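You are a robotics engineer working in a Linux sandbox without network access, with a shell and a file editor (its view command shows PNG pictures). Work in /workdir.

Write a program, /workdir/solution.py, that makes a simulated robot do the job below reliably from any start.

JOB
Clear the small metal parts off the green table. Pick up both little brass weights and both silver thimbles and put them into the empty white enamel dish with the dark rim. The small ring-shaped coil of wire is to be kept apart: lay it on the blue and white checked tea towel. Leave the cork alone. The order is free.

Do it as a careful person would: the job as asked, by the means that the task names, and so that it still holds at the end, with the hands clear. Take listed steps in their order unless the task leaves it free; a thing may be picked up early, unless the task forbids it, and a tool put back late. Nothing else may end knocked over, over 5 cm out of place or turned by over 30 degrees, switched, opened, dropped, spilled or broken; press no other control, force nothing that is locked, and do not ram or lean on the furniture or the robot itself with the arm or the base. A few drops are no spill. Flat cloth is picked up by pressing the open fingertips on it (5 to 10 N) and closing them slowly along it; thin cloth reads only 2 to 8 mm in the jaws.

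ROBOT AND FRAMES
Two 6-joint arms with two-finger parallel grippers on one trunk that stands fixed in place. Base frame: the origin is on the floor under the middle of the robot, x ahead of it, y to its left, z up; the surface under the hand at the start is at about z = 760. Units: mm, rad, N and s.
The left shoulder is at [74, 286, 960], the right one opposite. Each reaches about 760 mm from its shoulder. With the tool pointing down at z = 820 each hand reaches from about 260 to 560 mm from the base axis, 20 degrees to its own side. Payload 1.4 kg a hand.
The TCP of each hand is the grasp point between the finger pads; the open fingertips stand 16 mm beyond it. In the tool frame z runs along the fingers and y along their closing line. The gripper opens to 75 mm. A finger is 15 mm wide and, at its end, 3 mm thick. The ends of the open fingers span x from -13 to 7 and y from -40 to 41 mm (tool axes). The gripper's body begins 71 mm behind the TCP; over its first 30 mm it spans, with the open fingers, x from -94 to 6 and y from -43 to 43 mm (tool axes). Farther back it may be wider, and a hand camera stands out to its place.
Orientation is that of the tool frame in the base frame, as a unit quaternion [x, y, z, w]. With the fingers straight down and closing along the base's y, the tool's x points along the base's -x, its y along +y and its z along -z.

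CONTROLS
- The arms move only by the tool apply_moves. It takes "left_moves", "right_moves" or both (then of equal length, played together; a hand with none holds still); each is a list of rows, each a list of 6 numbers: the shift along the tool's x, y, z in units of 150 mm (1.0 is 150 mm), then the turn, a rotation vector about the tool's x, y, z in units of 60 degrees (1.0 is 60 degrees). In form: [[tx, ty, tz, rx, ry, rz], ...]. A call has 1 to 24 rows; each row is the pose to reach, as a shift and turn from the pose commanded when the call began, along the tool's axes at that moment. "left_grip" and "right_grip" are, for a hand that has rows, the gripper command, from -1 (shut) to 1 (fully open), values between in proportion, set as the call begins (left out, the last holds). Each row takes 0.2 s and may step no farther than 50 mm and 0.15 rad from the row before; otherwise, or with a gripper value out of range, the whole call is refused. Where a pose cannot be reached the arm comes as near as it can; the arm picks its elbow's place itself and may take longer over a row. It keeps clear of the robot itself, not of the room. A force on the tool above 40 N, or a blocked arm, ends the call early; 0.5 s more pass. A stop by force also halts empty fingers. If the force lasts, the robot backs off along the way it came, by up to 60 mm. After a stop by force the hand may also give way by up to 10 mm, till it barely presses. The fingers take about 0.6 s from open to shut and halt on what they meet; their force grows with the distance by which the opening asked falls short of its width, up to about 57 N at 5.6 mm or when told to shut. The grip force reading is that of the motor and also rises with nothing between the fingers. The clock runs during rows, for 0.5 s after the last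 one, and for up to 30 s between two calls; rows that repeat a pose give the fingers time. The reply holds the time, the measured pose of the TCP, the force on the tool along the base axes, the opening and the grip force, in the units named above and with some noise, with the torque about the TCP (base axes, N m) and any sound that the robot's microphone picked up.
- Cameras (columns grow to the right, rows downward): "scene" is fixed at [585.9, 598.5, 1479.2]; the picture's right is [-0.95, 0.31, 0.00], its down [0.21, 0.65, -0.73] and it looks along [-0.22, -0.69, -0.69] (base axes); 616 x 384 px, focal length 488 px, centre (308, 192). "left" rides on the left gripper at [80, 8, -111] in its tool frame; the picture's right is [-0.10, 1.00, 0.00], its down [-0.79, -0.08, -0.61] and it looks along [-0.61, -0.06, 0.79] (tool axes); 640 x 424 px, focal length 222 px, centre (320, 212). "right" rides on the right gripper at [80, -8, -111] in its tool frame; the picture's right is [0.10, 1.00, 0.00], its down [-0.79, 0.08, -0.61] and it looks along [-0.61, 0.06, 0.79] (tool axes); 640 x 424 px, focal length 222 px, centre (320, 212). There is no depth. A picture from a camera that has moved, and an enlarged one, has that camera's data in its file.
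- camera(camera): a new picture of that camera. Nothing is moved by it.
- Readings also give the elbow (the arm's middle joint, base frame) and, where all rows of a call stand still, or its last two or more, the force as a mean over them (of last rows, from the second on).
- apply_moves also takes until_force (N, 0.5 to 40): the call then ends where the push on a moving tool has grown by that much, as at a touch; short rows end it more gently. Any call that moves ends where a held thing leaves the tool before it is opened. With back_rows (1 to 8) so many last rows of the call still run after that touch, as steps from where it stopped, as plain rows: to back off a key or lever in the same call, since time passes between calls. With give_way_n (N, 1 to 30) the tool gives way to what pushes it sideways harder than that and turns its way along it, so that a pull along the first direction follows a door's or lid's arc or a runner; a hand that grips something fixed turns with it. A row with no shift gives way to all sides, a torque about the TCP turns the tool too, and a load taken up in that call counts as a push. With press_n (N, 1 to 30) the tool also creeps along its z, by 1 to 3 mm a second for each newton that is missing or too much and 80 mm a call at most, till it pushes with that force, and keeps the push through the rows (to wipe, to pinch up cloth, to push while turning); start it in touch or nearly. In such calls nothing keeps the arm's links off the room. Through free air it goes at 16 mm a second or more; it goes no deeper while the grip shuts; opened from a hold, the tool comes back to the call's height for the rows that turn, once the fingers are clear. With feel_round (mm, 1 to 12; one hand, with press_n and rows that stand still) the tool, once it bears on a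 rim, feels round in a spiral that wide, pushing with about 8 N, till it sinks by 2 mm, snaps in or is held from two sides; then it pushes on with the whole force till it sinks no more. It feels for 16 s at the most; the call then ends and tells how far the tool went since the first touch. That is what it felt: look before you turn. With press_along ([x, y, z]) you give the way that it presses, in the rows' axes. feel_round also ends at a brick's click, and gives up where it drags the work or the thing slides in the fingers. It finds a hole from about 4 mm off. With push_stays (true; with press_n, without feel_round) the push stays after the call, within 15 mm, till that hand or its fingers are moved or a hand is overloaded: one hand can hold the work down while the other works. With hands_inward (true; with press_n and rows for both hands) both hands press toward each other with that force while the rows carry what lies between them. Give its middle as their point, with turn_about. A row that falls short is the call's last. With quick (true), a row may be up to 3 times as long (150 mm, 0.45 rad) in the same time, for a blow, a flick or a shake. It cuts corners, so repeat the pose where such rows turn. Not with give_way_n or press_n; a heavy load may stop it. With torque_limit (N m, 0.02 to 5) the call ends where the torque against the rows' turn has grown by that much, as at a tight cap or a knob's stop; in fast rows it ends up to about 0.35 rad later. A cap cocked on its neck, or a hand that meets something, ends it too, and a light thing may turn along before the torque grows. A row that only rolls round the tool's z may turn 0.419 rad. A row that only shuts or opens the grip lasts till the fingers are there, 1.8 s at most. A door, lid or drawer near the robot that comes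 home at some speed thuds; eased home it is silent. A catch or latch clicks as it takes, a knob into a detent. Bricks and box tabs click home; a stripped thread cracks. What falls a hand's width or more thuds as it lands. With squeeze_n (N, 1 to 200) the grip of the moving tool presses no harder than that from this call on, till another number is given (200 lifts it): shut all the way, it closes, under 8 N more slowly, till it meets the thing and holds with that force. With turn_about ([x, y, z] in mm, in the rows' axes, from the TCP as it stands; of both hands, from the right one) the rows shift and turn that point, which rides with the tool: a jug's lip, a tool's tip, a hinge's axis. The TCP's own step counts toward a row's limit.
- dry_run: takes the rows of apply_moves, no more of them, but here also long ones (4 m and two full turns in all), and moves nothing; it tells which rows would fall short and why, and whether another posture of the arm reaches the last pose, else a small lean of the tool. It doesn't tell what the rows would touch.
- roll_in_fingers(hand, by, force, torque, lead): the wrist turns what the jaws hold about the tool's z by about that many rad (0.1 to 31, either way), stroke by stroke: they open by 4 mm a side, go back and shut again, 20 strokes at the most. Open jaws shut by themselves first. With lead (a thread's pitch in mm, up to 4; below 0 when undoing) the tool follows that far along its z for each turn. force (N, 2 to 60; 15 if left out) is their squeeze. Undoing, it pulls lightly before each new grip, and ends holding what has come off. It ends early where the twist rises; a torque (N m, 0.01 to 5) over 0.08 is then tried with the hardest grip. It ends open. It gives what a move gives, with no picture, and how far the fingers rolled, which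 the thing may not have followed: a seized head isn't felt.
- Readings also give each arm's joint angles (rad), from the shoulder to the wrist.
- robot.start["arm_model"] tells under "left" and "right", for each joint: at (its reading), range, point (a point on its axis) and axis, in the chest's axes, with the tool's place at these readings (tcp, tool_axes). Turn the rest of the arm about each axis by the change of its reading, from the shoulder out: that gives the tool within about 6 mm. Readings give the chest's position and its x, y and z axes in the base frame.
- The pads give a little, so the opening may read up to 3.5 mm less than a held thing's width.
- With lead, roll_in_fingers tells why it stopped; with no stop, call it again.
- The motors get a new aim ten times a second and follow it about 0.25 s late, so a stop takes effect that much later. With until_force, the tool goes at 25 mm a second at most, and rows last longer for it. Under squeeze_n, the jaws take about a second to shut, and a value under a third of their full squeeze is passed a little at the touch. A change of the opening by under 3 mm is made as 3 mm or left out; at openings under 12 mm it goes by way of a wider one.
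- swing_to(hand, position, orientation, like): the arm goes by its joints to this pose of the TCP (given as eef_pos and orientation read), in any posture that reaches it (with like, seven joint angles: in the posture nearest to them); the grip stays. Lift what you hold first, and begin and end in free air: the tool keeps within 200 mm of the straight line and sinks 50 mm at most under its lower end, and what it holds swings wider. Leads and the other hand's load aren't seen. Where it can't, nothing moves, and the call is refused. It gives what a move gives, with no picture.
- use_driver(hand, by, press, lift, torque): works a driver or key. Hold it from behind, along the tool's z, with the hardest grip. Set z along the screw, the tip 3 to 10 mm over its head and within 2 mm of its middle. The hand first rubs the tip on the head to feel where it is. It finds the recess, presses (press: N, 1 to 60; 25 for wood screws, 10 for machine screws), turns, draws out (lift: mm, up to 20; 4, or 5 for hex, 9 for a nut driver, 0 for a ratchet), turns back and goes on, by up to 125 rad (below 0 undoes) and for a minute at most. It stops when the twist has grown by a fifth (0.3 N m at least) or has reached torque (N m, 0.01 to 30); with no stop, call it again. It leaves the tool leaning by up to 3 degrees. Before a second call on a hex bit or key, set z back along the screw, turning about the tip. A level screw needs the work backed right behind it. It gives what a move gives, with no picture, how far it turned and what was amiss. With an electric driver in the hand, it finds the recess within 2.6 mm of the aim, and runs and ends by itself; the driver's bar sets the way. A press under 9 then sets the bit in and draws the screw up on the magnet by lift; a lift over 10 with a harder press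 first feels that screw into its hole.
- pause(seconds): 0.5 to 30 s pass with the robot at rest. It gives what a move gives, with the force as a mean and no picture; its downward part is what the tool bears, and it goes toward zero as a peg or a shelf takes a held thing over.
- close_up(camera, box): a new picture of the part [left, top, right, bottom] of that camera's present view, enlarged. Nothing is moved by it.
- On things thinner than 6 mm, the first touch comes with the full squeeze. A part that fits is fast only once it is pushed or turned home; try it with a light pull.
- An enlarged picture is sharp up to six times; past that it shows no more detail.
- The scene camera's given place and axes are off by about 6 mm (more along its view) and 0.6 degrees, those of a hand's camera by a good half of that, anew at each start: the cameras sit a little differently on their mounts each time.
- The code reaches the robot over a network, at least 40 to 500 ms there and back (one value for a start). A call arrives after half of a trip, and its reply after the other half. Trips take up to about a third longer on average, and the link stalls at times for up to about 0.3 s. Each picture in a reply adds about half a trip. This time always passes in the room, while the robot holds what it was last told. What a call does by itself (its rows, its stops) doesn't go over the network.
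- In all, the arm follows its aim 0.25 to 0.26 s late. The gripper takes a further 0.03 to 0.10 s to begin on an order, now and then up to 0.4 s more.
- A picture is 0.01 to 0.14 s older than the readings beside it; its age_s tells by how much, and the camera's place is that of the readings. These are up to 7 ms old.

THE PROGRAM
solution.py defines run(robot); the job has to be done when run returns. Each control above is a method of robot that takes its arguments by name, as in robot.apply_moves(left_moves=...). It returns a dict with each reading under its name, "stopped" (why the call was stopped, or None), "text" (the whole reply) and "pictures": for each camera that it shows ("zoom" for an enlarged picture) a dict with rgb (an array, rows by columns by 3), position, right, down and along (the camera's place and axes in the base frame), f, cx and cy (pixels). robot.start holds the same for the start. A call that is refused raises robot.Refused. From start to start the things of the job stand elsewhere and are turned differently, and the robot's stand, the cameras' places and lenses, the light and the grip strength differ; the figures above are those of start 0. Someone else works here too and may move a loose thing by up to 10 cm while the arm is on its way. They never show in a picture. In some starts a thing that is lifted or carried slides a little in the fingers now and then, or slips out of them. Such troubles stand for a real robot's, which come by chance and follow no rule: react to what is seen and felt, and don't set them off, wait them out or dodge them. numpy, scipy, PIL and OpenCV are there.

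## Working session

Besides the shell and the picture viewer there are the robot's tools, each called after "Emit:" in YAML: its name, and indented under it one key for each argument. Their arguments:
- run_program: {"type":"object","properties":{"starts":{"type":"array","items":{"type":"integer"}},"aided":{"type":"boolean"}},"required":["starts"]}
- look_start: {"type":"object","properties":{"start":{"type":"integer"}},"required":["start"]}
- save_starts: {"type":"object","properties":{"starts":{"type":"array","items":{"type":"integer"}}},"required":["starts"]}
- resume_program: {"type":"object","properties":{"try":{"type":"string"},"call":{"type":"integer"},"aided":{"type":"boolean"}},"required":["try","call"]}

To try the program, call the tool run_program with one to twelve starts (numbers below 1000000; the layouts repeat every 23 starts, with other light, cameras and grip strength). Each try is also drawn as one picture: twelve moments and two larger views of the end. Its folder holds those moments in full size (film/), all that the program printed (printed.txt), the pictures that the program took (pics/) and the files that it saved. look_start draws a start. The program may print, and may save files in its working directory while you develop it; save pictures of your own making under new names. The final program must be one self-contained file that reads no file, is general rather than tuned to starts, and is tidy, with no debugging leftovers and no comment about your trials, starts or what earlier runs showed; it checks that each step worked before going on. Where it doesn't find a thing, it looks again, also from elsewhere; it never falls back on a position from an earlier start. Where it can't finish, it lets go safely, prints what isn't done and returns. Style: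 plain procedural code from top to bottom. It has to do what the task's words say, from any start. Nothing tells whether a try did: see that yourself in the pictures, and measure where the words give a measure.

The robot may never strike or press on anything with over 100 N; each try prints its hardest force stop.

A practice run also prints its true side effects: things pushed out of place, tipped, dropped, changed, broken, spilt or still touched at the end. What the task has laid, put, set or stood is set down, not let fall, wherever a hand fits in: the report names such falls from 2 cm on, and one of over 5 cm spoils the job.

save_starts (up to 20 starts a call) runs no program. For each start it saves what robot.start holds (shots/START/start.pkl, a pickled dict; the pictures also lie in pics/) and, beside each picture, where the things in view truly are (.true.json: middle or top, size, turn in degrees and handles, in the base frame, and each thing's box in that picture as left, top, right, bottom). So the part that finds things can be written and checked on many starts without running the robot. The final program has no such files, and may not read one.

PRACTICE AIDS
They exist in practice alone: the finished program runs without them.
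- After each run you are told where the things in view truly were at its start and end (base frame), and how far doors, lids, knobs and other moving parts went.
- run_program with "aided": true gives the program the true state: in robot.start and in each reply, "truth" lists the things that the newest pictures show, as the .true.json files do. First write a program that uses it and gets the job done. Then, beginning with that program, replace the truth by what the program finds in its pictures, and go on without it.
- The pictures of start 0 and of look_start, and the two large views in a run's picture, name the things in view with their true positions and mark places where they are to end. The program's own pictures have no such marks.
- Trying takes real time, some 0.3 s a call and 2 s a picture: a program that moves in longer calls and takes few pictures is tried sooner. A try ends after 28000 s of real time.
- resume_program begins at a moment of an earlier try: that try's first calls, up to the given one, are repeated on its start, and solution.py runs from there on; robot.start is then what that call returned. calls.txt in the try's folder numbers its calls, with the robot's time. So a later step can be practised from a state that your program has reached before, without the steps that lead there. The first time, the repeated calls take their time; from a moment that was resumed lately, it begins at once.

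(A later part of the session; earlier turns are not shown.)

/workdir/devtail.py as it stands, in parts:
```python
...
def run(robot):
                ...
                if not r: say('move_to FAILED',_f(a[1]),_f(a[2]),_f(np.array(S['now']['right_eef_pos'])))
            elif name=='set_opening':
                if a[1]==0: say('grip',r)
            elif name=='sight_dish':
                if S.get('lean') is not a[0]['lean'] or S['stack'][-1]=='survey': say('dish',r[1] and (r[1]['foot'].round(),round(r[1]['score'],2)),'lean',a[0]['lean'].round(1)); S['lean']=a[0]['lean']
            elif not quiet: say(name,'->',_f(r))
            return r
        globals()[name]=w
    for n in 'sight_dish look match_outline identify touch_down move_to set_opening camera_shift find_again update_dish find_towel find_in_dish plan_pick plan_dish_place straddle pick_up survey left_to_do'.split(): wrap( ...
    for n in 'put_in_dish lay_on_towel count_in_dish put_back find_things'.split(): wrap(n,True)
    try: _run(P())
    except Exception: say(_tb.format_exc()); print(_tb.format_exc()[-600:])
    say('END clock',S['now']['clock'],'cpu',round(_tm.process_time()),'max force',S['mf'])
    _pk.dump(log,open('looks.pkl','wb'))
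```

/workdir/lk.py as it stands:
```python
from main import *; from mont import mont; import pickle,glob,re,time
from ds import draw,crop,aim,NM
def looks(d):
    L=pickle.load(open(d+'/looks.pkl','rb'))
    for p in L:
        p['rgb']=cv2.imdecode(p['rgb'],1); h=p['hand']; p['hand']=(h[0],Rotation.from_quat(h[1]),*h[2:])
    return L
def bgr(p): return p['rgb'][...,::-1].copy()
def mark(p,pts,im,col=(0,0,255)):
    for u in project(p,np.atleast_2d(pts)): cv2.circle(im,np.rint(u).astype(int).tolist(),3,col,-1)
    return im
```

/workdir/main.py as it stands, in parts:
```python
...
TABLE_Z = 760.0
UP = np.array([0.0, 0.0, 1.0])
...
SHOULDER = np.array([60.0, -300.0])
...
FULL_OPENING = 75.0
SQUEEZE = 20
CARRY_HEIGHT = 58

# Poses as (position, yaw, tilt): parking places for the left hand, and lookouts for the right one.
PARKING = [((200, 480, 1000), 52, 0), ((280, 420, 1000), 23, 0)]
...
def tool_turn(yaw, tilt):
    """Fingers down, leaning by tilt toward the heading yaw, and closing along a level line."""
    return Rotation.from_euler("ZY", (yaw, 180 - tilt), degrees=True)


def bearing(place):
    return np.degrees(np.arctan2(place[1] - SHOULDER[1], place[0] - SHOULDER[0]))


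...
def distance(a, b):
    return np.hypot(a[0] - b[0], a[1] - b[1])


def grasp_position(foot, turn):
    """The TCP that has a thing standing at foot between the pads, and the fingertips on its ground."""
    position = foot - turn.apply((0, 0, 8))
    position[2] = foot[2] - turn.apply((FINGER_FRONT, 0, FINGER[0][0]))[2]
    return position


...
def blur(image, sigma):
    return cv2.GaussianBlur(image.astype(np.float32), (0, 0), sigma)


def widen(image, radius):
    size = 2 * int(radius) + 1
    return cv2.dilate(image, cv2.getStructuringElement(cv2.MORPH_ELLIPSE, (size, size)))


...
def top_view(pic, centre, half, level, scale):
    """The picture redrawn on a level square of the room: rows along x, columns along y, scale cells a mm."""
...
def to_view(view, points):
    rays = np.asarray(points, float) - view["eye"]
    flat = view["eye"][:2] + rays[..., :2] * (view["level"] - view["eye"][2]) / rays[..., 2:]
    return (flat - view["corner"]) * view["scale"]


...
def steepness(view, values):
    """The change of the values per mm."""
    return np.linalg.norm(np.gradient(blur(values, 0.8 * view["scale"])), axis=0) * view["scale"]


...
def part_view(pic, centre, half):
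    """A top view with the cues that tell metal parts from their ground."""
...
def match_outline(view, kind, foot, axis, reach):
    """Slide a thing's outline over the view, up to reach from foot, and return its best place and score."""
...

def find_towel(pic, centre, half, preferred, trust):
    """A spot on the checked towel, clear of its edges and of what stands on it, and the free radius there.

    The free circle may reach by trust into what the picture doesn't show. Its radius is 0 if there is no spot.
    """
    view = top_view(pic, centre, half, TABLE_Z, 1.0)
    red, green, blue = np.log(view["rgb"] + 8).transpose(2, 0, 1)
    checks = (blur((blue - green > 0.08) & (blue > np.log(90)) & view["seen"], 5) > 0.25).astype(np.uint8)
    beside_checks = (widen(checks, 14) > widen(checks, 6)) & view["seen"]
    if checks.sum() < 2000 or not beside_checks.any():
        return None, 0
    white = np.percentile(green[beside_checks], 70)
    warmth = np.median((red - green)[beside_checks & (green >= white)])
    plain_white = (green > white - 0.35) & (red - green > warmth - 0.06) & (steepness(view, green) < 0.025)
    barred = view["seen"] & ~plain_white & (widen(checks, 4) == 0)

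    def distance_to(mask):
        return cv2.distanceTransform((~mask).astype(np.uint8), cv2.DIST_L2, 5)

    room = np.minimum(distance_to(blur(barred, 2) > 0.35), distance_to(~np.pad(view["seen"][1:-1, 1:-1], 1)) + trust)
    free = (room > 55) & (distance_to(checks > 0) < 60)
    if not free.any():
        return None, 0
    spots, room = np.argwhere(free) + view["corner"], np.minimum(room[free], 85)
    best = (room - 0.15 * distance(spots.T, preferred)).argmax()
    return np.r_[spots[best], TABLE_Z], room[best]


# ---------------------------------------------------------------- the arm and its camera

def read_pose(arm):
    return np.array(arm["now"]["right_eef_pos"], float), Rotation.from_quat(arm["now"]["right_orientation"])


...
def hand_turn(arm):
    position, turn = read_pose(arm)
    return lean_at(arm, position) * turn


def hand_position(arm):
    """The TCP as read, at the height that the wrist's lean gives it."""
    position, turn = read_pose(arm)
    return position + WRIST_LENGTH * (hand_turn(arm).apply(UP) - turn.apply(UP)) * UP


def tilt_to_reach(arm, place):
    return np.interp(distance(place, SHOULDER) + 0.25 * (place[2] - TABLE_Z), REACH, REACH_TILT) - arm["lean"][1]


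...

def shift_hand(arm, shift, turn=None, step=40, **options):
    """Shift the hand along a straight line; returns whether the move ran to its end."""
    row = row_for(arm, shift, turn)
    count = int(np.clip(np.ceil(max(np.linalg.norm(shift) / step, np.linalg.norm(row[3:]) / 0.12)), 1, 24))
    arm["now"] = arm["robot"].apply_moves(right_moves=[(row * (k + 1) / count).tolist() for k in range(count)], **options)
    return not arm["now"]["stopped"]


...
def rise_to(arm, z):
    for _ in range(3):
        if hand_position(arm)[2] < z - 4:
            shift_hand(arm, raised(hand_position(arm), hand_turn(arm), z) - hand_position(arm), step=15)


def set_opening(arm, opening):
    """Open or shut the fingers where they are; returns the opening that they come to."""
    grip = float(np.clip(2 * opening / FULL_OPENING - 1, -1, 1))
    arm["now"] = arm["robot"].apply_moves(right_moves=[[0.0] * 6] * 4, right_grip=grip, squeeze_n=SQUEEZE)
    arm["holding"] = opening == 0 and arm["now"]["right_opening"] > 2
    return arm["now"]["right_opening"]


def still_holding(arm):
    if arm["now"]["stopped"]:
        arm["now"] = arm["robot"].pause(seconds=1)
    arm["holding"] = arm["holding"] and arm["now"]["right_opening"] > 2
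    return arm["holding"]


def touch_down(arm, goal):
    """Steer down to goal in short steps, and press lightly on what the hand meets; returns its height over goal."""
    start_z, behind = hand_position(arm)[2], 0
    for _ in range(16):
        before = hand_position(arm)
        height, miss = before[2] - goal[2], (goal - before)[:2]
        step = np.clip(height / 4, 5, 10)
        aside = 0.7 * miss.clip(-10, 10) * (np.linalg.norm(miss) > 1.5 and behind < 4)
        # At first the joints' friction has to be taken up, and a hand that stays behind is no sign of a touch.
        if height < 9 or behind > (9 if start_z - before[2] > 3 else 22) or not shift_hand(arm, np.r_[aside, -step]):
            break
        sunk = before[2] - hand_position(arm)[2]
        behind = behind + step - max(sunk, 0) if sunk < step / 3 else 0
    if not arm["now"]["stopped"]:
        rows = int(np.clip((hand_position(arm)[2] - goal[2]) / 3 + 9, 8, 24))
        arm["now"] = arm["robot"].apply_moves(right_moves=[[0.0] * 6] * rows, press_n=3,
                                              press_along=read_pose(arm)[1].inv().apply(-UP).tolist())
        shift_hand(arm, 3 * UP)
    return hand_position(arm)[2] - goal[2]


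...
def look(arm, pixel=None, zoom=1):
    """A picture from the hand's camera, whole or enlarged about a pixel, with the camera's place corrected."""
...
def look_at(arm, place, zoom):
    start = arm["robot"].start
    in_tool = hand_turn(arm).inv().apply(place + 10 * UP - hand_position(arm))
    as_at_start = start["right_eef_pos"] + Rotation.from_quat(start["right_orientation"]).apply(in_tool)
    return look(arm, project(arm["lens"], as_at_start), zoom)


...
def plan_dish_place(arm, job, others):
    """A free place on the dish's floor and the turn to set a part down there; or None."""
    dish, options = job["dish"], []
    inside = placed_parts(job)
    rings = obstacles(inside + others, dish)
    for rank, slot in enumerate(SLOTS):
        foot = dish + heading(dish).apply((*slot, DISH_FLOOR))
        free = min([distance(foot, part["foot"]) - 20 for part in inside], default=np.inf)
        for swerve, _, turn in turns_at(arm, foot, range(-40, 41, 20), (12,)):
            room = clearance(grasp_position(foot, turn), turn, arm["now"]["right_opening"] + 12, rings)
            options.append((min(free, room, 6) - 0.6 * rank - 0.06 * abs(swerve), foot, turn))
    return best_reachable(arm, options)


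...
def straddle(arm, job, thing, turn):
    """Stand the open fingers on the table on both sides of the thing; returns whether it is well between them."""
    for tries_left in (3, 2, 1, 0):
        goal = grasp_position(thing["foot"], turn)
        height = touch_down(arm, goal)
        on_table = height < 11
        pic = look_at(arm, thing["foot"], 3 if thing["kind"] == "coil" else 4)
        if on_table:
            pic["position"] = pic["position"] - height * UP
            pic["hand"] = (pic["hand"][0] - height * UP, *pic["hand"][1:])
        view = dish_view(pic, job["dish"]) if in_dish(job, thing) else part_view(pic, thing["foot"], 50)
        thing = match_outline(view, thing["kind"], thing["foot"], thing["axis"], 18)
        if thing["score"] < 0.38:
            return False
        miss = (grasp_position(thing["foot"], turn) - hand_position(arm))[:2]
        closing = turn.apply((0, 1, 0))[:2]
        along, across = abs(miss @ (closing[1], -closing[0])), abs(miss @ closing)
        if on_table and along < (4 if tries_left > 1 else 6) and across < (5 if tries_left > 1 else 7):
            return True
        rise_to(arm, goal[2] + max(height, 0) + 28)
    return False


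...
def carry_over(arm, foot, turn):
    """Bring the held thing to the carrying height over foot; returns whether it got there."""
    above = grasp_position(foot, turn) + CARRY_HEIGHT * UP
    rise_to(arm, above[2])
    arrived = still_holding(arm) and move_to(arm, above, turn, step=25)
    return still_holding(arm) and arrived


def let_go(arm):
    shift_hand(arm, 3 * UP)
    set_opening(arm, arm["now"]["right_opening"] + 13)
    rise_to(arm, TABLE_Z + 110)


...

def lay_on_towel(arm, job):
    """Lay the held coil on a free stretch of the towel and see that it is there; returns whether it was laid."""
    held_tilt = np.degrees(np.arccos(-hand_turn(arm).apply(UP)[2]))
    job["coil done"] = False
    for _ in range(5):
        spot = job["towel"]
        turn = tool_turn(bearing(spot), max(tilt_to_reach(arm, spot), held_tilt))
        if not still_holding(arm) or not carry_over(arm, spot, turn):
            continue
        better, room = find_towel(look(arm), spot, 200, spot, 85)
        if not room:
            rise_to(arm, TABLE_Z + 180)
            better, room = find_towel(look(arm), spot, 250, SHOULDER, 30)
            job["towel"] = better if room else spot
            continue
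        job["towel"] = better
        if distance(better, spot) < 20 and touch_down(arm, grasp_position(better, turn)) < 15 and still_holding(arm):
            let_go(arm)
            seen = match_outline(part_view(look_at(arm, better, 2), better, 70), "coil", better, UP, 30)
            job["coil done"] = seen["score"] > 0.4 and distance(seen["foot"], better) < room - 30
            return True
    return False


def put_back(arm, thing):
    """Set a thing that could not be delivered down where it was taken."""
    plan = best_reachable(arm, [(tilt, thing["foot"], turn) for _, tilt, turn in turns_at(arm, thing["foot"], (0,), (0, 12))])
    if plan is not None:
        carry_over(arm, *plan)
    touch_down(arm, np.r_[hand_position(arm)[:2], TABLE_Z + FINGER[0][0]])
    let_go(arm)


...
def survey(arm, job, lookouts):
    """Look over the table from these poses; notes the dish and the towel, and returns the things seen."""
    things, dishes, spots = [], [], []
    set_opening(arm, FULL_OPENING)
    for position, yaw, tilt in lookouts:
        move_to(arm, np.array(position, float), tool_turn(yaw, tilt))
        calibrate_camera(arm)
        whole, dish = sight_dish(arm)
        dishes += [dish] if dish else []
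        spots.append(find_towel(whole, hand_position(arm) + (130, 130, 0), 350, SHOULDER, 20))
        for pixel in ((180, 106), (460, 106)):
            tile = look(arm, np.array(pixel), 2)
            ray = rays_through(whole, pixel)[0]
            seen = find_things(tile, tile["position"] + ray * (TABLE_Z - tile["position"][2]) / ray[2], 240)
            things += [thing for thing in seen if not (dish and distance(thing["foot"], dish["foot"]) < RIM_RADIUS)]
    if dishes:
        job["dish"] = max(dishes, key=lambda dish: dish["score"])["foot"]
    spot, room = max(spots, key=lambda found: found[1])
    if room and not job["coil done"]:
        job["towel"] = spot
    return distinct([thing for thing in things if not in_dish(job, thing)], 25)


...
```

View /workdir/my/s1.png

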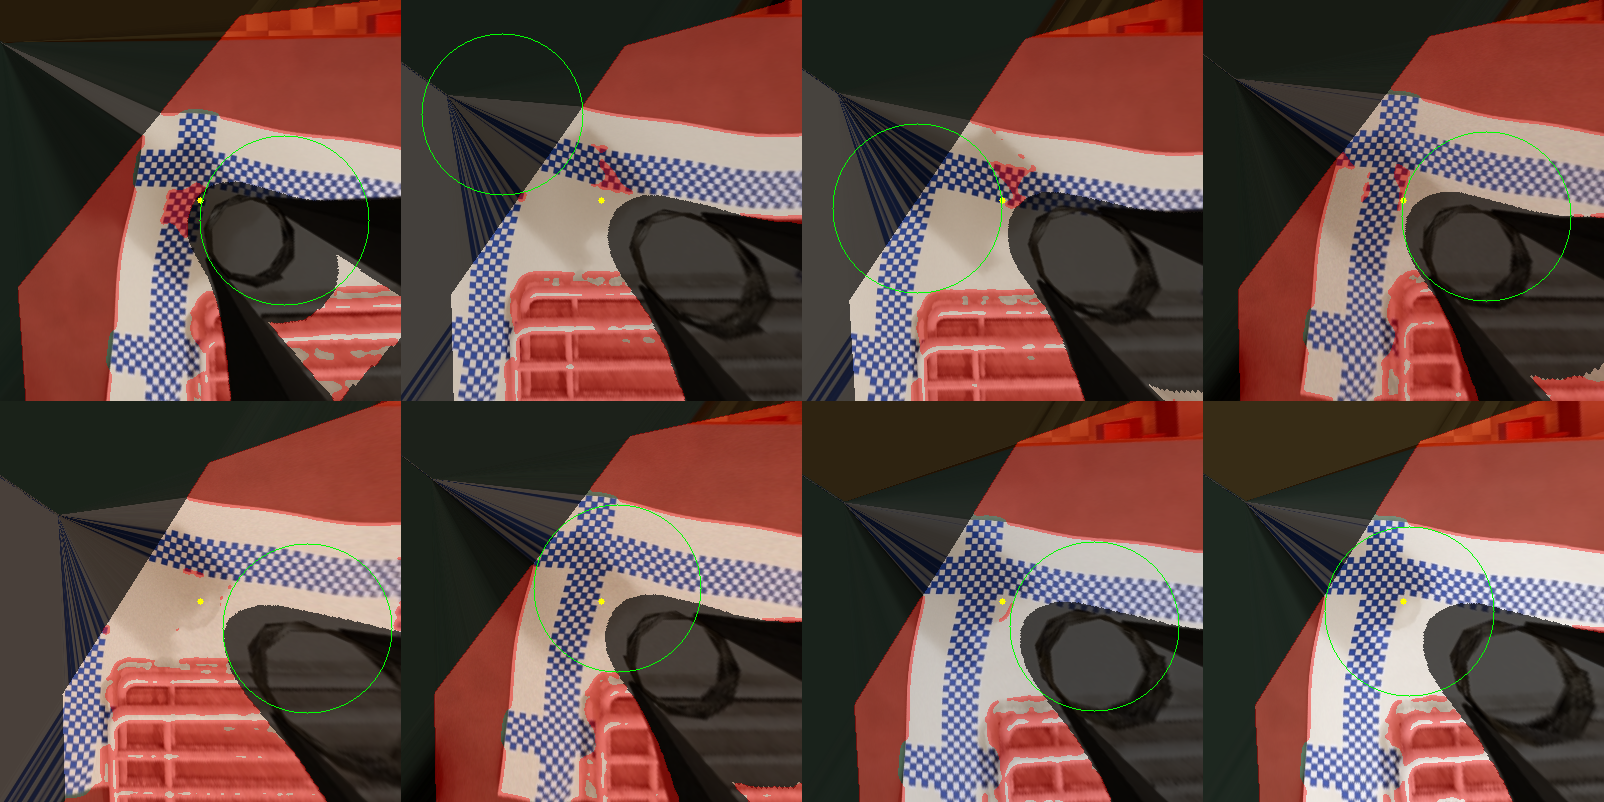

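```bash
cd /workdir && cp main.py main_v2.py && cat > t21.py <<'E'
from lk import *
import sys
def towel_room(view):
    red, green, blue = np.log(view["rgb"] + 8).transpose(2, 0, 1)
    checks = (blur((blue - green > 0.05) & (widen(green, 6) > np.log(85)) & view["seen"], 5) > 0.25).astype(np.uint8)
    beside_checks = (widen(checks, 14) > widen(checks, 6)) & view["seen"]
    if checks.sum() < 2000 or not beside_checks.any():
        return np.zeros(checks.shape),checks,checks>2
    white = np.percentile(green[beside_checks], 70)
    warmth = np.median((red - green)[beside_checks & (green >= white)])
    plain_white = (green > white - 0.7) & (red - green > warmth - 0.06) & (steepness(view, green) < 0.025)
    barred = view["seen"] & ~plain_white & (widen(checks, 4) == 0)
    barred = blur(barred, 4) > 0.45
    return distance_to(barred) * (distance_to(checks > 0) < 60),checks,barred
def distance_to(mask):
    return cv2.distanceTransform((~mask).astype(np.uint8), cv2.DIST_L2, 5)
ims=[]
for d in sorted(glob.glob('runs/01[78]_start*')):
    out=[];lay=[]
    for p in looks(d):
        if p['stack'][-1]=='lay_on_towel' and p['f']<300:
            spot=np.r_[p['hand'][0][:2],760]
            view=top_view(p,spot,150,760,1.0); room,checks,barred=towel_room(view)
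            lay.append(f"{p['n']}:({spot[0]:.0f},{spot[1]:.0f}) {room[150,150]:.0f}")
            im=view['rgb'][...,::-1].astype(np.uint8).copy(); im[~view['seen']]//=3
            im[barred]=im[barred]*0.6+np.array([0,0,100]); cv2.circle(im,(150,150),int(room[150,150]),(0,255,0),1)
            if len(lay)<=1: ims.append(im)
        elif p['stack'][-2:]==['survey','sight_dish'] and p['n']<25:
            view=top_view(p,p['hand'][0]+(130,130,0),350,760,1.0); room,checks,barred=towel_room(view)
            room=np.minimum(room,distance_to(~np.pad(view['seen'][1:-1,1:-1],1))+20)
            spots=np.argwhere(room>55)+view['corner']; r=np.minimum(room[room>55],85)
            if len(r):
                b=(r-0.15*distance(spots.T,SHOULDER)).argmax(); out.append(f"({spots[b][0]:.0f},{spots[b][1]:.0f}) {r[b]:.0f}")
            else: out.append('None')
    print(d[5:],out,'\n     ',lay[:6])
while len(ims)%5: ims.append(ims[0]*0)
cv2.imwrite('my/s1.png',np.vstack([np.hstack(ims[i:i+5]) for i in range(0,len(ims),5)]))
E
python t21.py
```

```text
017_start12 ['(421,121) 67', '(390,118) 63', '(352,171) 85', '(358,152) 80'] 
      ['208:(349,149) 57', '210:(358,171) 82']
017_start20 ['(481,83) 83', '(493,91) 85', '(504,68) 78', '(488,72) 85'] 
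      ['219:(484,70) 60', '221:(480,91) 85']
017_start22 ['(427,103) 80', '(443,94) 79', '(461,58) 70', '(443,79) 85'] 
      ['207:(444,79) 59', '209:(434,158) 77']
017_start3 ['(430,81) 82', '(417,72) 79', '(438,43) 72', '(414,51) 85'] 
      ['214:(413,51) 76', '217:(425,127) 76', '219:(457,-25) 14', '221:(406,46) 70', '223:(425,123) 74']
017_start39 ['(432,121) 74', '(409,89) 66', '(352,96) 69', '(392,90) 85'] 
      ['221:(393,90) 66', '224:(381,107) 66', '227:(358,118) 86']
017_start46 ['(428,96) 81', '(428,84) 78', '(467,62) 61', '(421,92) 85'] 
      ['200:(422,91) 77']
018_start47 ['(408,65) 60', '(402,65) 58', '(345,88) 70', '(366,95) 85'] 
      ['217:(366,94) 75']
018_start48 ['(422,87) 80', '(420,99) 82', '(455,67) 61', '(412,90) 85'] 
      ['203:(412,87) 67']
018_start50 ['(444,123) 85', '(432,102) 79', '(462,71) 63', '(426,93) 85'] 
      ['201:(426,93) 73', '203:(439,173) 59', '207:(461,273) 50', '212:(326,210) 0', '216:(407,100) 78', '273:(427,93) 73']
018_start52 ['(430,98) 80', '(426,95) 79', '(467,70) 61', '(416,102) 85'] 
      ['240:(415,100) 79']
018_start53 ['(430,129) 71', '(428,129) 70', '(389,170) 64', '(394,152) 78'] 
      ['237:(410,148) 77', '239:(431,235) 79', '241:(430,285) 73', '390:(410,148) 77']
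018_start54 ['(425,85) 82', '(413,103) 83', '(432,47) 76', '(411,47) 85'] 
      ['205:(409,45) 66', '207:(427,127) 73', '210:(340,28) 17', '213:(409,122) 69', '215:(416,37) 61', '274:(409,46) 68']
018_start55 ['(420,89) 76', '(422,84) 74', '(372,81) 58', '(400,114) 85'] 
      ['273:(402,113) 67']
018_start56 ['(420,84) 79', '(420,87) 79', '(431,40) 81', '(414,43) 85'] 
      ['202:(414,41) 75']
018_start57 ['None', 'None', '(351,81) 72', '(362,96) 85'] 
      ['225:(363,95) 79']
```

View /workdir/my/s1.png

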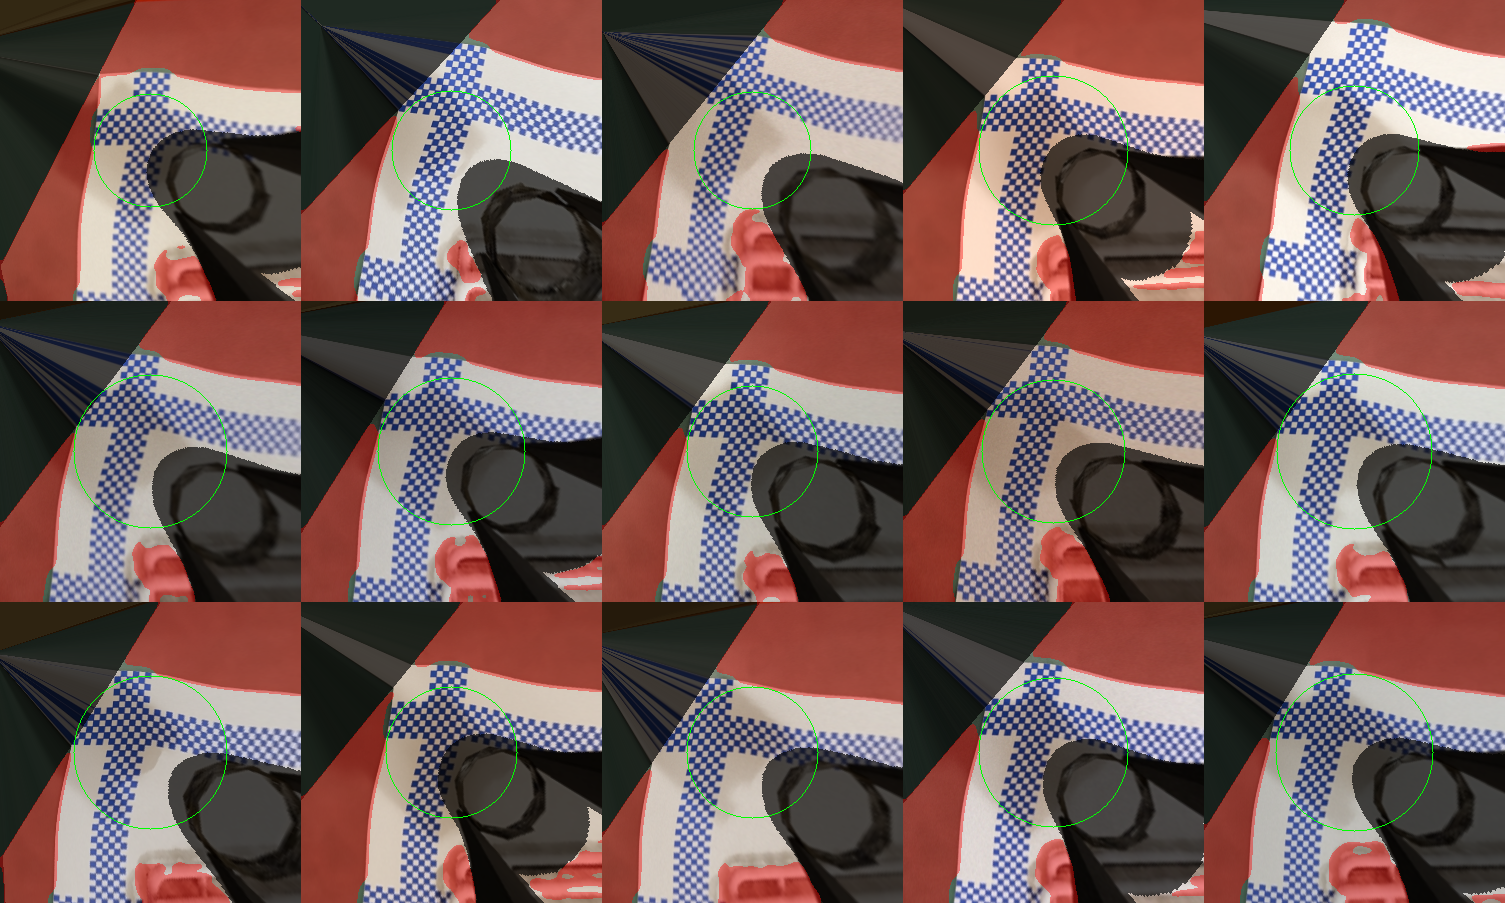

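```bash
cd /workdir && grep -v dry runs/018_start53/notes.txt | awk '/#28[1-9]|#29|#3[0-8][0-9]/' | cut -c1-150 | head -50; echo; grep -v dry runs/018_start55/notes.txt | awk '/#19[0-9]|#2[0-3][0-9]/' | cut -c1-150; echo;  grep -v dry runs/018_start57/notes.txt | awk '/#1[4-8][0-9]/' | cut -c1-150
```

```text
 #281 find_in_dish -> [<large weight (664,-121) 0.89> <small weight (649,-149) 0.87> <thimble (666,-97) 0.52> <thimble (675,-135) 0.45>]
#281 left_to_do -> [<coil (459,-12) 0.83>]
#281 left_to_do -> [<coil (459,-12) 0.83>]
#281 >> pick_up   <coil (459,-12) 0.83>
 #282 plan_pick -> Y36T20
 #284 update_dish -> (2,7,-1)
 #285 find_again -> [<coil (461,-6) 0.81> []]
 #286 plan_pick -> Y36T20
 #290 find_again -> [<coil (462,-3) 0.75> []]
  #299 touch_down (460,-5,777) -> 0.62 off [0.5 0.9] 5.7 10.6 8.6 7.6 4.4 5.2 5.3 4.9 -0.2
  #300 match_outline <coil (467,1) 0.66> hand (460,-4,778)
  #310 touch_down (465,-1,777) -> 0.62 off [0.2 0.6] -6.6 9.1 5.5 6.3 4.3 5.6 6.9 -0.3
  #311 match_outline <coil (462,-6) 0.65> hand (465,-0,778)
  #317 touch_down (460,-8,777) -> 0.22 off [4.6 5.6] 0.7 2.3 29.2 -0.1
  #318 match_outline <coil (461,-7) 0.65> hand (465,-2,778)
  #328 touch_down (459,-9,777) -> 0.42 off [1.6 2.7] -0.0 -0.2 6.5 12.1 0.9 3.4 8.6 -0.3
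  #329 match_outline <coil (468,-1) 0.68> hand (461,-6,778)
 #331 straddle -> False
 #333 plan_pick -> Y36T20
 #335 update_dish -> (2,0,-0)
 #336 find_again -> [<coil (461,-6) 0.81> []]
 #337 plan_pick -> Y36T20
 #341 find_again -> [<coil (465,-4) 0.76> []]
  #349 touch_down (463,-6,777) -> 0.54 off [0.5 1. ] 11.3 9.2 6.0 5.1 2.5 7.5 6.3 -0.1
  #350 match_outline <coil (461,-7) 0.63> hand (464,-5,778)
  #360 touch_down (459,-9,777) -> 0.74 off [0.2 0.8] 0.1 1.9 2.6 9.6 1.6 6.0 8.4 -0.2
  #361 match_outline <coil (467,-1) 0.64> hand (460,-8,778)
  #371 touch_down (465,-2,777) -> 0.44 off [ 0.6 -0.7] -8.0 9.1 6.6 5.9 5.7 5.2 7.5 -0.3
  #372 match_outline <coil (461,-7) 0.64> hand (466,-3,778)
  #383 touch_down (459,-8,777) -> 0.44 off [1.2 1.5] 2.1 2.7 7.5 1.1 5.0 0.6 5.1 6.1 -0.2
  #384 match_outline <coil (465,-2) 0.65> hand (460,-7,778)
 #384 straddle -> True
 #385 grip 52.7
#387 pick_up -> <coil (465,-4) 0.76>
#387 >> lay_on_towel  

 #192 touch_down (591,-136,779) -> 2.08 off [ 1.7 -0.3] 7.6 9.8 10.6 6.7 8.6 6.4 7.9 2.4 -0.5
 #197 update_dish -> (-0,-2,1)
 #198 identify <small weight (601,-131) 0.82>
#198 >> pick_up   <coil (459,-137) 0.81>
 #199 plan_pick -> Y22T13
 #201 update_dish -> None
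 #202 find_again -> [<coil (455,-141) 0.80> []]
 #203 plan_pick -> Y22T13
 #208 find_again -> [<coil (457,-141) 0.75> []]
  #217 touch_down (455,-142,777) -> -0.00 off [0.1 0.2] 3.8 10.6 9.7 8.3 3.8 4.6 4.7 7.2 -0.3
  #218 match_outline <coil (458,-142) 0.67> hand (455,-142,777)
 #218 straddle -> True
 #219 grip 52.6
#221 pick_up -> <coil (457,-141) 0.75>
#221 >> lay_on_towel  
  #222 STOP apply_moves stopped in row 7 (right hand): the held thing left the tool; the commanded pose is now the measured one ['stopped in row 7 (ri
 #222 move_to FAILED (399,112,835) Y50T21 (423,6,842)
#226 >> pick_up   <coil (401,114) 0.75>
 #227 plan_pick -> Y51T21
 #229 find_again -> [None []]
#229 pick_up -> None
#229 >> survey  
 #232 dish (array([ 597., -107.,  758.]), 1.0) lean [-0.6 -0.2  0. ]
 #232 find_towel -> [(414,84,760) 74.92]
 #237 dish None lean [-0.6 -0.2  0. ]
 #237 find_towel -> [(454,68,760) 56.95]

 #142 plan_pick -> Y61T12
 #144 find_again -> [<thimble (240,-116) 0.76> []]
 #147 plan_pick -> Y61T12
 #150 find_again -> [<thimble (240,-116) 0.70> []]
  #159 touch_down (240,-118,777) -> 0.46 off [-0.2  1.5] 10.9 10.4 8.4 6.9 4.2 6.1 5.0 3.9 -0.0
  #160 match_outline <thimble (241,-117) 0.35> hand (239,-116,775)
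 #160 straddle -> False
 #163 plan_pick -> Y46T12
 #165 find_again -> [<thimble (241,-116) 0.76> []]
 #166 plan_pick -> Y45T12
 #170 find_again -> [<thimble (241,-116) 0.71> []]
  #178 touch_down (240,-117,777) -> 0.37 off [ 1.4 -0.4] 10.6 10.0 7.8 6.0 5.4 4.9 6.5 -0.1
  #179 match_outline <thimble (241,-117) 0.53> hand (241,-118,776)
 #179 straddle -> True
 #180 grip 16.4
#182 pick_up -> <thimble (241,-116) 0.71>
#182 >> put_in_dish   <thimble (241,-116) 0.71>
 #183 plan_dish_place -> [(580,-192,763) Y12T23]
 #186 update_dish -> (1,-0,-1)
```

```bash
cd /workdir && python - <<'E'
s=open('main.py').read()
a=s.index('def find_towel'); b=s.index('# ---------------------------------------------------------------- the arm and its camera')
s=s[:a]+'''def distance_to(mask):
    return cv2.distanceTransform((~mask).astype(np.uint8), cv2.DIST_L2, 5)


def towel_room(view):
    """For each cell on the checked towel, how far off its edge or a thing on it shows; 0 for all other cells."""
    red, green, blue = np.log(view["rgb"] + 8).transpose(2, 0, 1)
    blue_by_white = (blue - green > 0.05) & (widen(green, 6) > np.log(85)) & view["seen"]
    checks = (blur(blue_by_white, 5) > 0.25).astype(np.uint8)
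    beside_checks = (widen(checks, 14) > widen(checks, 6)) & view["seen"]
    if checks.sum() < 2000 or not beside_checks.any():
        return np.zeros(checks.shape)
    white = np.percentile(green[beside_checks], 70)
    warmth = np.median((red - green)[beside_checks & (green >= white)])
    plain_white = (green > white - 0.7) & (red - green > warmth - 0.06) & (steepness(view, green) < 0.025)
    barred = view["seen"] & ~plain_white & (widen(checks, 4) == 0)
    return distance_to(blur(barred, 4) > 0.45) * (distance_to(checks > 0) < 60)


def roomiest_spot(view, room, preferred):
    """The spot with much room that is near the preferred place, and its room; that is 0 if there is none."""
    spots, room = np.argwhere(room > 50) + view["corner"], np.minimum(room[room > 50], 85)
    if not len(spots):
        return None, 0
    best = (room - 0.15 * distance(spots.T, preferred)).argmax()
    return np.r_[spots[best], TABLE_Z], room[best]


def find_towel(pic, centre):
    """A free spot on the towel that the picture shows well, and its room."""
    view = top_view(pic, centre, 350, TABLE_Z, 1.0)
    shown = distance_to(~np.pad(view["seen"][1:-1, 1:-1], 1))
    return roomiest_spot(view, np.minimum(towel_room(view), shown + 20), SHOULDER)


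def check_towel(pic, spot):
    """The best place within 20 mm of the spot as it shows from close by, and its room."""
    view = top_view(pic, spot, 150, TABLE_Z, 1.0)
    near = distance(np.indices(view["seen"].shape), to_view(view, spot)) < 20
    return roomiest_spot(view, towel_room(view) * near, spot)


'''+s[b:]
s=s.replace("find_towel(whole, hand_position(arm) + (130, 130, 0), 350, SHOULDER, 20)","find_towel(whole, hand_position(arm) + (130, 130, 0))")
a=s.index('def lay_on_towel'); b=s.index('def put_back')
s=s[:a]+'''def lay_on_towel(arm, job):
    """Lay the held coil on a free stretch of the towel and see that it is there; returns whether it was laid."""
    held_tilt = np.degrees(np.arccos(-hand_turn(arm).apply(UP)[2]))
    turn = tool_turn(bearing(job["towel"]), max(tilt_to_reach(arm, job["towel"]), held_tilt))
    job["coil done"] = False
    for _ in range(3):
        if not still_holding(arm) or not carry_over(arm, job["towel"], turn):
            continue
        spot, room = check_towel(look(arm), job["towel"])
        if room and touch_down(arm, grasp_position(spot, turn)) < 15 and still_holding(arm):
            let_go(arm)
            seen = match_outline(part_view(look_at(arm, spot, 2), spot, 70), "coil", spot, UP, 30)
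            job["coil done"] = seen["score"] > 0.4 and distance(seen["foot"], spot) < room - 30
            return True
    return False


'''+s[b:]
s=s.replace('''    if arm["now"]["stopped"]:
        arm["now"] = arm["robot"].pause(seconds=1)
    arm["holding"] = arm["holding"] and arm["now"]["right_opening"] > 2
    return arm["holding"]
''','''    arm["holding"] = arm["holding"] and arm["now"]["right_opening"] > 4
    return arm["holding"]
''')
s=s.replace('''def shift_hand(arm, shift, turn=None, step=40, **options):''','''def play_rows(arm, rows, **options):
    """Move the right hand; returns whether the move ran to its end."""
    arm["now"] = arm["robot"].apply_moves(right_moves=rows, **options)
    if "left the tool" in (arm["now"]["stopped"] or ""):
        arm["holding"] = False
    return not arm["now"]["stopped"]


def shift_hand(arm, shift, turn=None, step=40):''')
s=s.replace('''    arm["now"] = arm["robot"].apply_moves(right_moves=[(row * (k + 1) / count).tolist() for k in range(count)], **options)
    return not arm["now"]["stopped"]
''','''    return play_rows(arm, [(row * (k + 1) / count).tolist() for k in range(count)])
''')
s=s.replace('''    arm["now"] = arm["robot"].apply_moves(right_moves=[[0.0] * 6] * 4, right_grip=grip, squeeze_n=SQUEEZE)
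''','''    play_rows(arm, [STAY] * 4, right_grip=grip, squeeze_n=SQUEEZE)
''')
s=s.replace('''        arm["now"] = arm["robot"].apply_moves(right_moves=[[0.0] * 6] * rows, press_n=3,
                                              press_along=read_pose(arm)[1].inv().apply(-UP).tolist())
''','''        play_rows(arm, [STAY] * rows, press_n=3, press_along=read_pose(arm)[1].inv().apply(-UP).tolist())
''')
s=s.replace('CARRY_HEIGHT = 58\n','CARRY_HEIGHT = 58\nSTAY = [0.0] * 6\n')
s=s.replace('''    for tries_left in (3, 2, 1, 0):
        goal = grasp_position(thing["foot"], turn)
''','''    goal = grasp_position(thing["foot"], turn)
    for tries_left in (3, 2, 1, 0):
''')
s=s.replace('''        rise_to(arm, goal[2] + max(height, 0) + 28)
''','''        rise_to(arm, goal[2] + max(height, 0) + 28)
        goal += 0.65 * (grasp_position(thing["foot"], turn) - goal)
''')
s=s.replace('if thing["score"] < 0.38:','if thing["score"] < 0.33:')
open('main.py','w').write(s)

d=open('devtail.py').read()
d=d.replace("find_towel find_in_dish","find_towel check_towel find_in_dish")
open('devtail.py','w').write(d)
E
grep -n "holding" main.py
```

```text
116:    position, turn, opening, holding = pic["hand"]
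118:    if holding:
456:        arm["holding"] = False
487:    arm["holding"] = opening == 0 and arm["now"]["right_opening"] > 2
491:def still_holding(arm):
492:    arm["holding"] = arm["holding"] and arm["now"]["right_opening"] > 4
493:    return arm["holding"]
536:    pic["hand"] = (hand_position(arm), hand_turn(arm), arm["now"]["right_opening"], arm["holding"])
742:                if still_holding(arm):
753:    arrived = still_holding(arm) and move_to(arm, above, turn, step=25)
754:    return still_holding(arm) and arrived
767:        if plan is None or not still_holding(arm):
780:        if not still_holding(arm):
801:        if not still_holding(arm) or not carry_over(arm, job["towel"], turn):
804:        if room and touch_down(arm, grasp_position(spot, turn)) < 15 and still_holding(arm):
830:        if still_holding(arm):
912:           "camera shift": np.zeros(3), "lean": np.zeros(3), "holding": False}
919:        if arm["holding"]:
```

```bash
cd /workdir && sed -n 219,231p runs/018_start55/calls.txt | cut -c1-200; cat > solution.py <<'E'
def run(robot):
    r=robot.start
    print(r['stopped'], r['right_opening'], r['clock']); print(r['text'][:900])
    for k in range(4):
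        r=robot.pause(seconds=0.5); print(r['clock'],r['right_opening'],r['right_finger_force'],[t for t in r.get('truth',[]) if 'coil' in str(t)])
    r=robot.camera(camera='right'); print([t for t in r.get('truth',[]) if 'coil' in str(t)])
E
```

```text
219 254.4 s apply_moves
220 255.8 s apply_moves
221 256.8 s apply_moves
222 258.8 s apply_moves
223 260.4 s pause
224 262.1 s apply_moves
225 263.1 s apply_moves
226 263.9 s apply_moves
227 264.0 s dry_run
228 264.8 s apply_moves
229 264.9 s close_up
230 268.5 s apply_moves
231 270.7 s apply_moves
```

Emit:
resume_program:
  try: "018_start55"
  call: 222
  aided: true

```text
start 55: the program ran to its end; ended at 263 s after 5 calls; force stops 0; side effects: wire was dropped, not set down; coil of wire was let fall 6 cm into its place; picture: runs/019_start55/film.png
truly, at the start (base frame, mm): coil of wire middle [460.0, -138.0, 765.0], turned 13.0 degrees; tea towel middle [499.0, 209.0, 761.0], its own corners [[375.0, 445.0, 761.0], [326.0, 25.0, 761.0], [617.0, -18.0, 767.0], [668.0, 399.0, 761.0]], 100% lying open; thimble middle [291.0, -221.0, 770.0], turned -26.0 degrees; nut dish middle [604.0, -113.0, 781.0], turned 81.0 degrees; thimble middle [613.0, -223.0, 770.0], turned -11.0 degrees; fifty gram weight middle [349.0, -208.0, 773.0], turned -24.0 degrees; twenty gram weight middle [296.0, -254.0, 770.0], turned -74.0 degrees; coffee cup middle [575.0, -459.0, 790.0], turned -120.0 degrees; saucer middle [580.0, -450.0, 769.0], turned -103.0 degrees; coffee pot middle [728.0, -350.0, 810.0], turned -10.0 degrees
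truly, at the end (base frame, mm): coil of wire middle [446.0, -29.0, 765.0], turned 18.0 degrees; tea towel middle [499.0, 209.0, 761.0], its own corners [[375.0, 445.0, 761.0], [325.0, 25.0, 761.0], [617.0, -20.0, 761.0], [668.0, 399.0, 761.0]], 100% lying open; thimble middle [608.0, -108.0, 774.0], turned -103.0 degrees; nut dish middle [602.0, -111.0, 781.0], turned 80.0 degrees; thimble middle [632.0, -120.0, 774.0], turned -59.0 degrees; fifty gram weight middle [622.0, -84.0, 777.0], turned -25.0 degrees; twenty gram weight middle [598.0, -131.0, 774.0], turned -49.0 degrees; cork middle [780.0, -100.0, 777.0], turned -90.0 degrees; wire fridge shelf middle [730.0, 271.0, 772.0], turned -89.0 degrees; crisper cover middle [740.0, 265.0, 764.0], turned -89.0 degrees; wire fridge shelf middle [744.0, 265.0, 782.0], turned -88.0 degrees; coffee pot middle [728.0, -350.0, 810.0], turned -10.0 degrees
stopped in row 7 (right hand): the held thing left the tool; the commanded pose is now the measured one 40.7 258.8
clock: 258.8
left_eef_pos: [199.8, 480.3, 999.8]
left_orientation: [-0.439, 0.898, 0.002, 0.0]
left_ft_force: [0.6, 0.0, -0.3]
left_moment: [0.0, 0.03, 0.02]
left_opening: 75.1
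left_finger_force: 0.1
left_joint angles: [-0.909, 0.0, 0.0, 1.747, 1.393, 1.574, 0.0]
left_elbow: [72.1, 316.1, 1223.9]
right_eef_pos: [423.2, 6.4, 842.6]
right_orientation: [-0.323, 0.933, 0.059, 0.15]
right_ft_force: [-2.2, -2.2, -0.4]
right_moment: [0.05, 0.05, 0.04]
right_opening: 40.7
right_finger_force: 0.1
right_joint angles: [0.696, 0.742, 0.0, 1.351, 0.726, 1.567, 0.03]
right_elbow: [212.0, -173.2, 1155.3]
right joints allow a turn about the tool's z of: [2.094, -2.094]
chest position: [0.1, 0.1, 960.1]
chest axes: [[1.0, 0.0, 0.0], [0.0, 1.0, 0.0], [0.0, 0.0, 1.0]]
stopped in row 7 (right hand): the held thing left the tool; the commanded pose is now the measured one
259.9 25.7 0.0 [{'name': 'coil of wire', 'centre': [446.0, -29.0, 765.0], 'size': [54.0, 54.0, 10.0], 'yaw': 18.0, 'tilt': 1, 'foot_top_z': [759.0, 770.0]}]
261.0 5.2 0.1 [{'name': 'coil of wire', 'centre': [446.0, -29.0, 765.0], 'size': [54.0, 54.0, 10.0], 'yaw': 18.0, 'tilt': 1, 'foot_top_z': [759.0, 770.0]}]
262.1 0.0 18.5 [{'name': 'coil of wire', 'centre': [446.0, -29.0, 765.0], 'size': [54.0, 54.0, 10.0], 'yaw': 18.0, 'tilt': 1, 'foot_top_z': [759.0, 770.0]}]
263.2 0.0 18.8 [{'name': 'coil of wire', 'centre': [446.0, -29.0, 765.0], 'size': [54.0, 54.0, 10.0], 'yaw': 18.0, 'tilt': 1, 'foot_top_z': [759.0, 770.0]}]
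[{'name': 'coil of wire', 'centre': [446.0, -29.0, 765.0], 'size': [54.0, 54.0, 10.0], 'yaw': 18.0, 'tilt': 1, 'foot_top_z': [759.0, 770.0]}]
```

```bash
cd /workdir && python - <<'E'
s=open('main.py').read()
s=s.replace('''    if "left the tool" in (arm["now"]["stopped"] or ""):
        arm["holding"] = False
''','')
a=s.index('def set_opening'); b=s.index('def touch_down')
s=s[:a]+'''def opening_now(arm):
    return arm["now"]["right_opening"]


def set_opening(arm, opening):
    """Open or shut the fingers where they are; returns the opening that they come to."""
    grip = float(np.clip(2 * opening / FULL_OPENING - 1, -1, 1))
    play_rows(arm, [STAY] * 4, right_grip=grip, squeeze_n=SQUEEZE)
    arm["held width"] = opening_now(arm) if opening == 0 and opening_now(arm) > 2 else 0
    return opening_now(arm)


def still_holding(arm):
    """Whether a thing is between the fingers. After a slip they close slowly, so they first have to come to rest."""
    while arm["held width"] and (arm["now"]["stopped"] or opening_now(arm) < arm["held width"] - 1.5):
        arm["held width"] = opening_now(arm) if opening_now(arm) > 2 else 0
        arm["now"] = arm["robot"].pause(seconds=1)
    return arm["held width"] > 0


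'''+s[b:]
s=s.replace('arm["now"]["right_opening"], arm["holding"])','opening_now(arm), arm["held width"] > 0)')
s=s.replace('arm["now"]["right_opening"] + 1','opening_now(arm) + 1')
s=s.replace('"holding": False','"held width": 0').replace('if arm["holding"]:','if still_holding(arm):')
open('main.py','w').write(s)
E
grep -n 'holding"\|right_opening' main.py
cat > devslip.py <<'E'


# ======== slip injector (practice only) ========
SLIPS=__SLIPS__
_carry=carry_over; _cnt={'n':0}
def carry_over(arm,foot,turn):
    _cnt['n']+=1
    if _cnt['n'] in SLIPS:
        share=SLIPS[_cnt['n']]
        above=grasp_position(foot,turn)+CARRY_HEIGHT*UP
        rise_to(arm,above[2]); shift_hand(arm,(above-hand_position(arm))*share,turn,25)
        w=arm['held width']; set_opening(arm,opening_now(arm)+14); set_opening(arm,0); arm['held width']=w
        print('slip at',hand_position(arm).round())
        return still_holding(arm)
    return _carry(arm,foot,turn)
E
mk(){ (cat main.py; sed "s/__SLIPS__/$1/" devslip.py; cat devtail.py) > solution.py; }; mk "{1:1.0,3:0.5,6:1.0,9:0.6}"; python -c "import solution"
```

```text
482:    return arm["now"]["right_opening"]
```

Emit:
run_program:
  starts: [54,22]
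  aided: true

```text
start 54: the program ran to its end; ended at 703 s after 516 calls; force stops 0; side effects: none; picture: runs/020_start54/film.png
truly, at the start (base frame, mm): coil of wire middle [454.0, -140.0, 765.0], turned 17.0 degrees; tea towel middle [499.0, 159.0, 761.0], its own corners [[375.0, 395.0, 761.0], [326.0, -25.0, 761.0], [617.0, -68.0, 767.0], [668.0, 349.0, 761.0]], 100% lying open; thimble middle [400.0, -199.0, 770.0], turned -96.0 degrees; nut dish middle [609.0, -235.0, 781.0], turned 167.0 degrees; thimble middle [420.0, -316.0, 770.0], turned 134.0 degrees; fifty gram weight middle [294.0, -214.0, 773.0], turned -146.0 degrees; twenty gram weight middle [313.0, -147.0, 770.0], turned 159.0 degrees; coffee cup middle [575.0, -508.0, 790.0], turned -120.0 degrees; saucer middle [580.0, -500.0, 769.0], turned -103.0 degrees
truly, at the end (base frame, mm): coil of wire middle [423.0, 49.0, 765.0], turned 16.0 degrees; tea towel middle [500.0, 158.0, 761.0], its own corners [[374.0, 389.0, 761.0], [327.0, -25.0, 761.0], [617.0, -70.0, 761.0], [668.0, 349.0, 761.0]], 100% lying open; thimble middle [669.0, -207.0, 772.0], turned -119.0 degrees; nut dish middle [636.0, -219.0, 781.0], turned 171.0 degrees; thimble middle [624.0, -234.0, 772.0], turned -92.0 degrees; fifty gram weight middle [634.0, -186.0, 777.0], turned -137.0 degrees; twenty gram weight middle [612.0, -207.0, 771.0], turned 103.0 degrees; coffee pot middle [728.0, -400.0, 810.0], turned -10.0 degrees; cork middle [780.0, -150.0, 777.0], turned -90.0 degrees; coffee pot middle [858.0, -270.0, 816.0], turned 10.0 degrees; coffee cup middle [575.0, -508.0, 790.0], turned -120.0 degrees; saucer middle [580.0, -500.0, 769.0], turned -103.0 degrees; coffee cup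 middle [575.0, -648.0, 790.0], turned -120.0 degrees; saucer middle [580.0, -640.0, 769.0], turned -98.0 degrees
slip at [ 615. -241.  850.]
slip at [ 505. -197.  843.]
slip at [ 617. -208.  849.]
slip at [392. -36. 843.]

start 22: the program ran to its end; ended at 464 s after 403 calls; force stops 0; side effects: coil of wire was let fall 5 cm into its place; picture: runs/020_start22/film.png
truly, at the start (base frame, mm): coil of wire middle [501.0, -86.0, 765.0], turned 9.0 degrees; tea towel middle [499.0, 209.0, 761.0], its own corners [[375.0, 445.0, 761.0], [326.0, 25.0, 761.0], [617.0, -18.0, 767.0], [668.0, 399.0, 761.0]], 100% lying open; thimble middle [359.0, -183.0, 770.0], turned 172.0 degrees; nut dish middle [642.0, -112.0, 781.0], turned 76.0 degrees; thimble middle [439.0, -253.0, 770.0], turned -11.0 degrees; fifty gram weight middle [347.0, -70.0, 773.0], turned -138.0 degrees; twenty gram weight middle [405.0, -141.0, 770.0], turned -85.0 degrees
truly, at the end (base frame, mm): coil of wire middle [430.0, 100.0, 765.0], turned 45.0 degrees; tea towel middle [500.0, 210.0, 761.0], its own corners [[374.0, 440.0, 761.0], [327.0, 34.0, 761.0], [612.0, -17.0, 761.0], [668.0, 399.0, 761.0]], 100% lying open; thimble middle [650.0, -100.0, 774.0], turned -166.0 degrees; nut dish middle [630.0, -129.0, 781.0], turned 66.0 degrees; thimble middle [663.0, -138.0, 774.0], turned 8.0 degrees; fifty gram weight middle [645.0, -119.0, 777.0], turned -157.0 degrees; twenty gram weight middle [613.0, -157.0, 771.0], turned 81.0 degrees; coffee pot middle [728.0, -350.0, 810.0], turned -10.0 degrees; cork middle [780.0, -100.0, 777.0], turned -90.0 degrees; coffee pot middle [858.0, -220.0, 816.0], turned 10.0 degrees; coffee cup middle [575.0, -459.0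, 790.0], turned -120.0 degrees; saucer middle [580.0, -450.0, 769.0], turned -103.0 degrees
slip at [ 656. -135.  863.]
slip at [490. -92. 855.]
slip at [442.  75. 853.]
```

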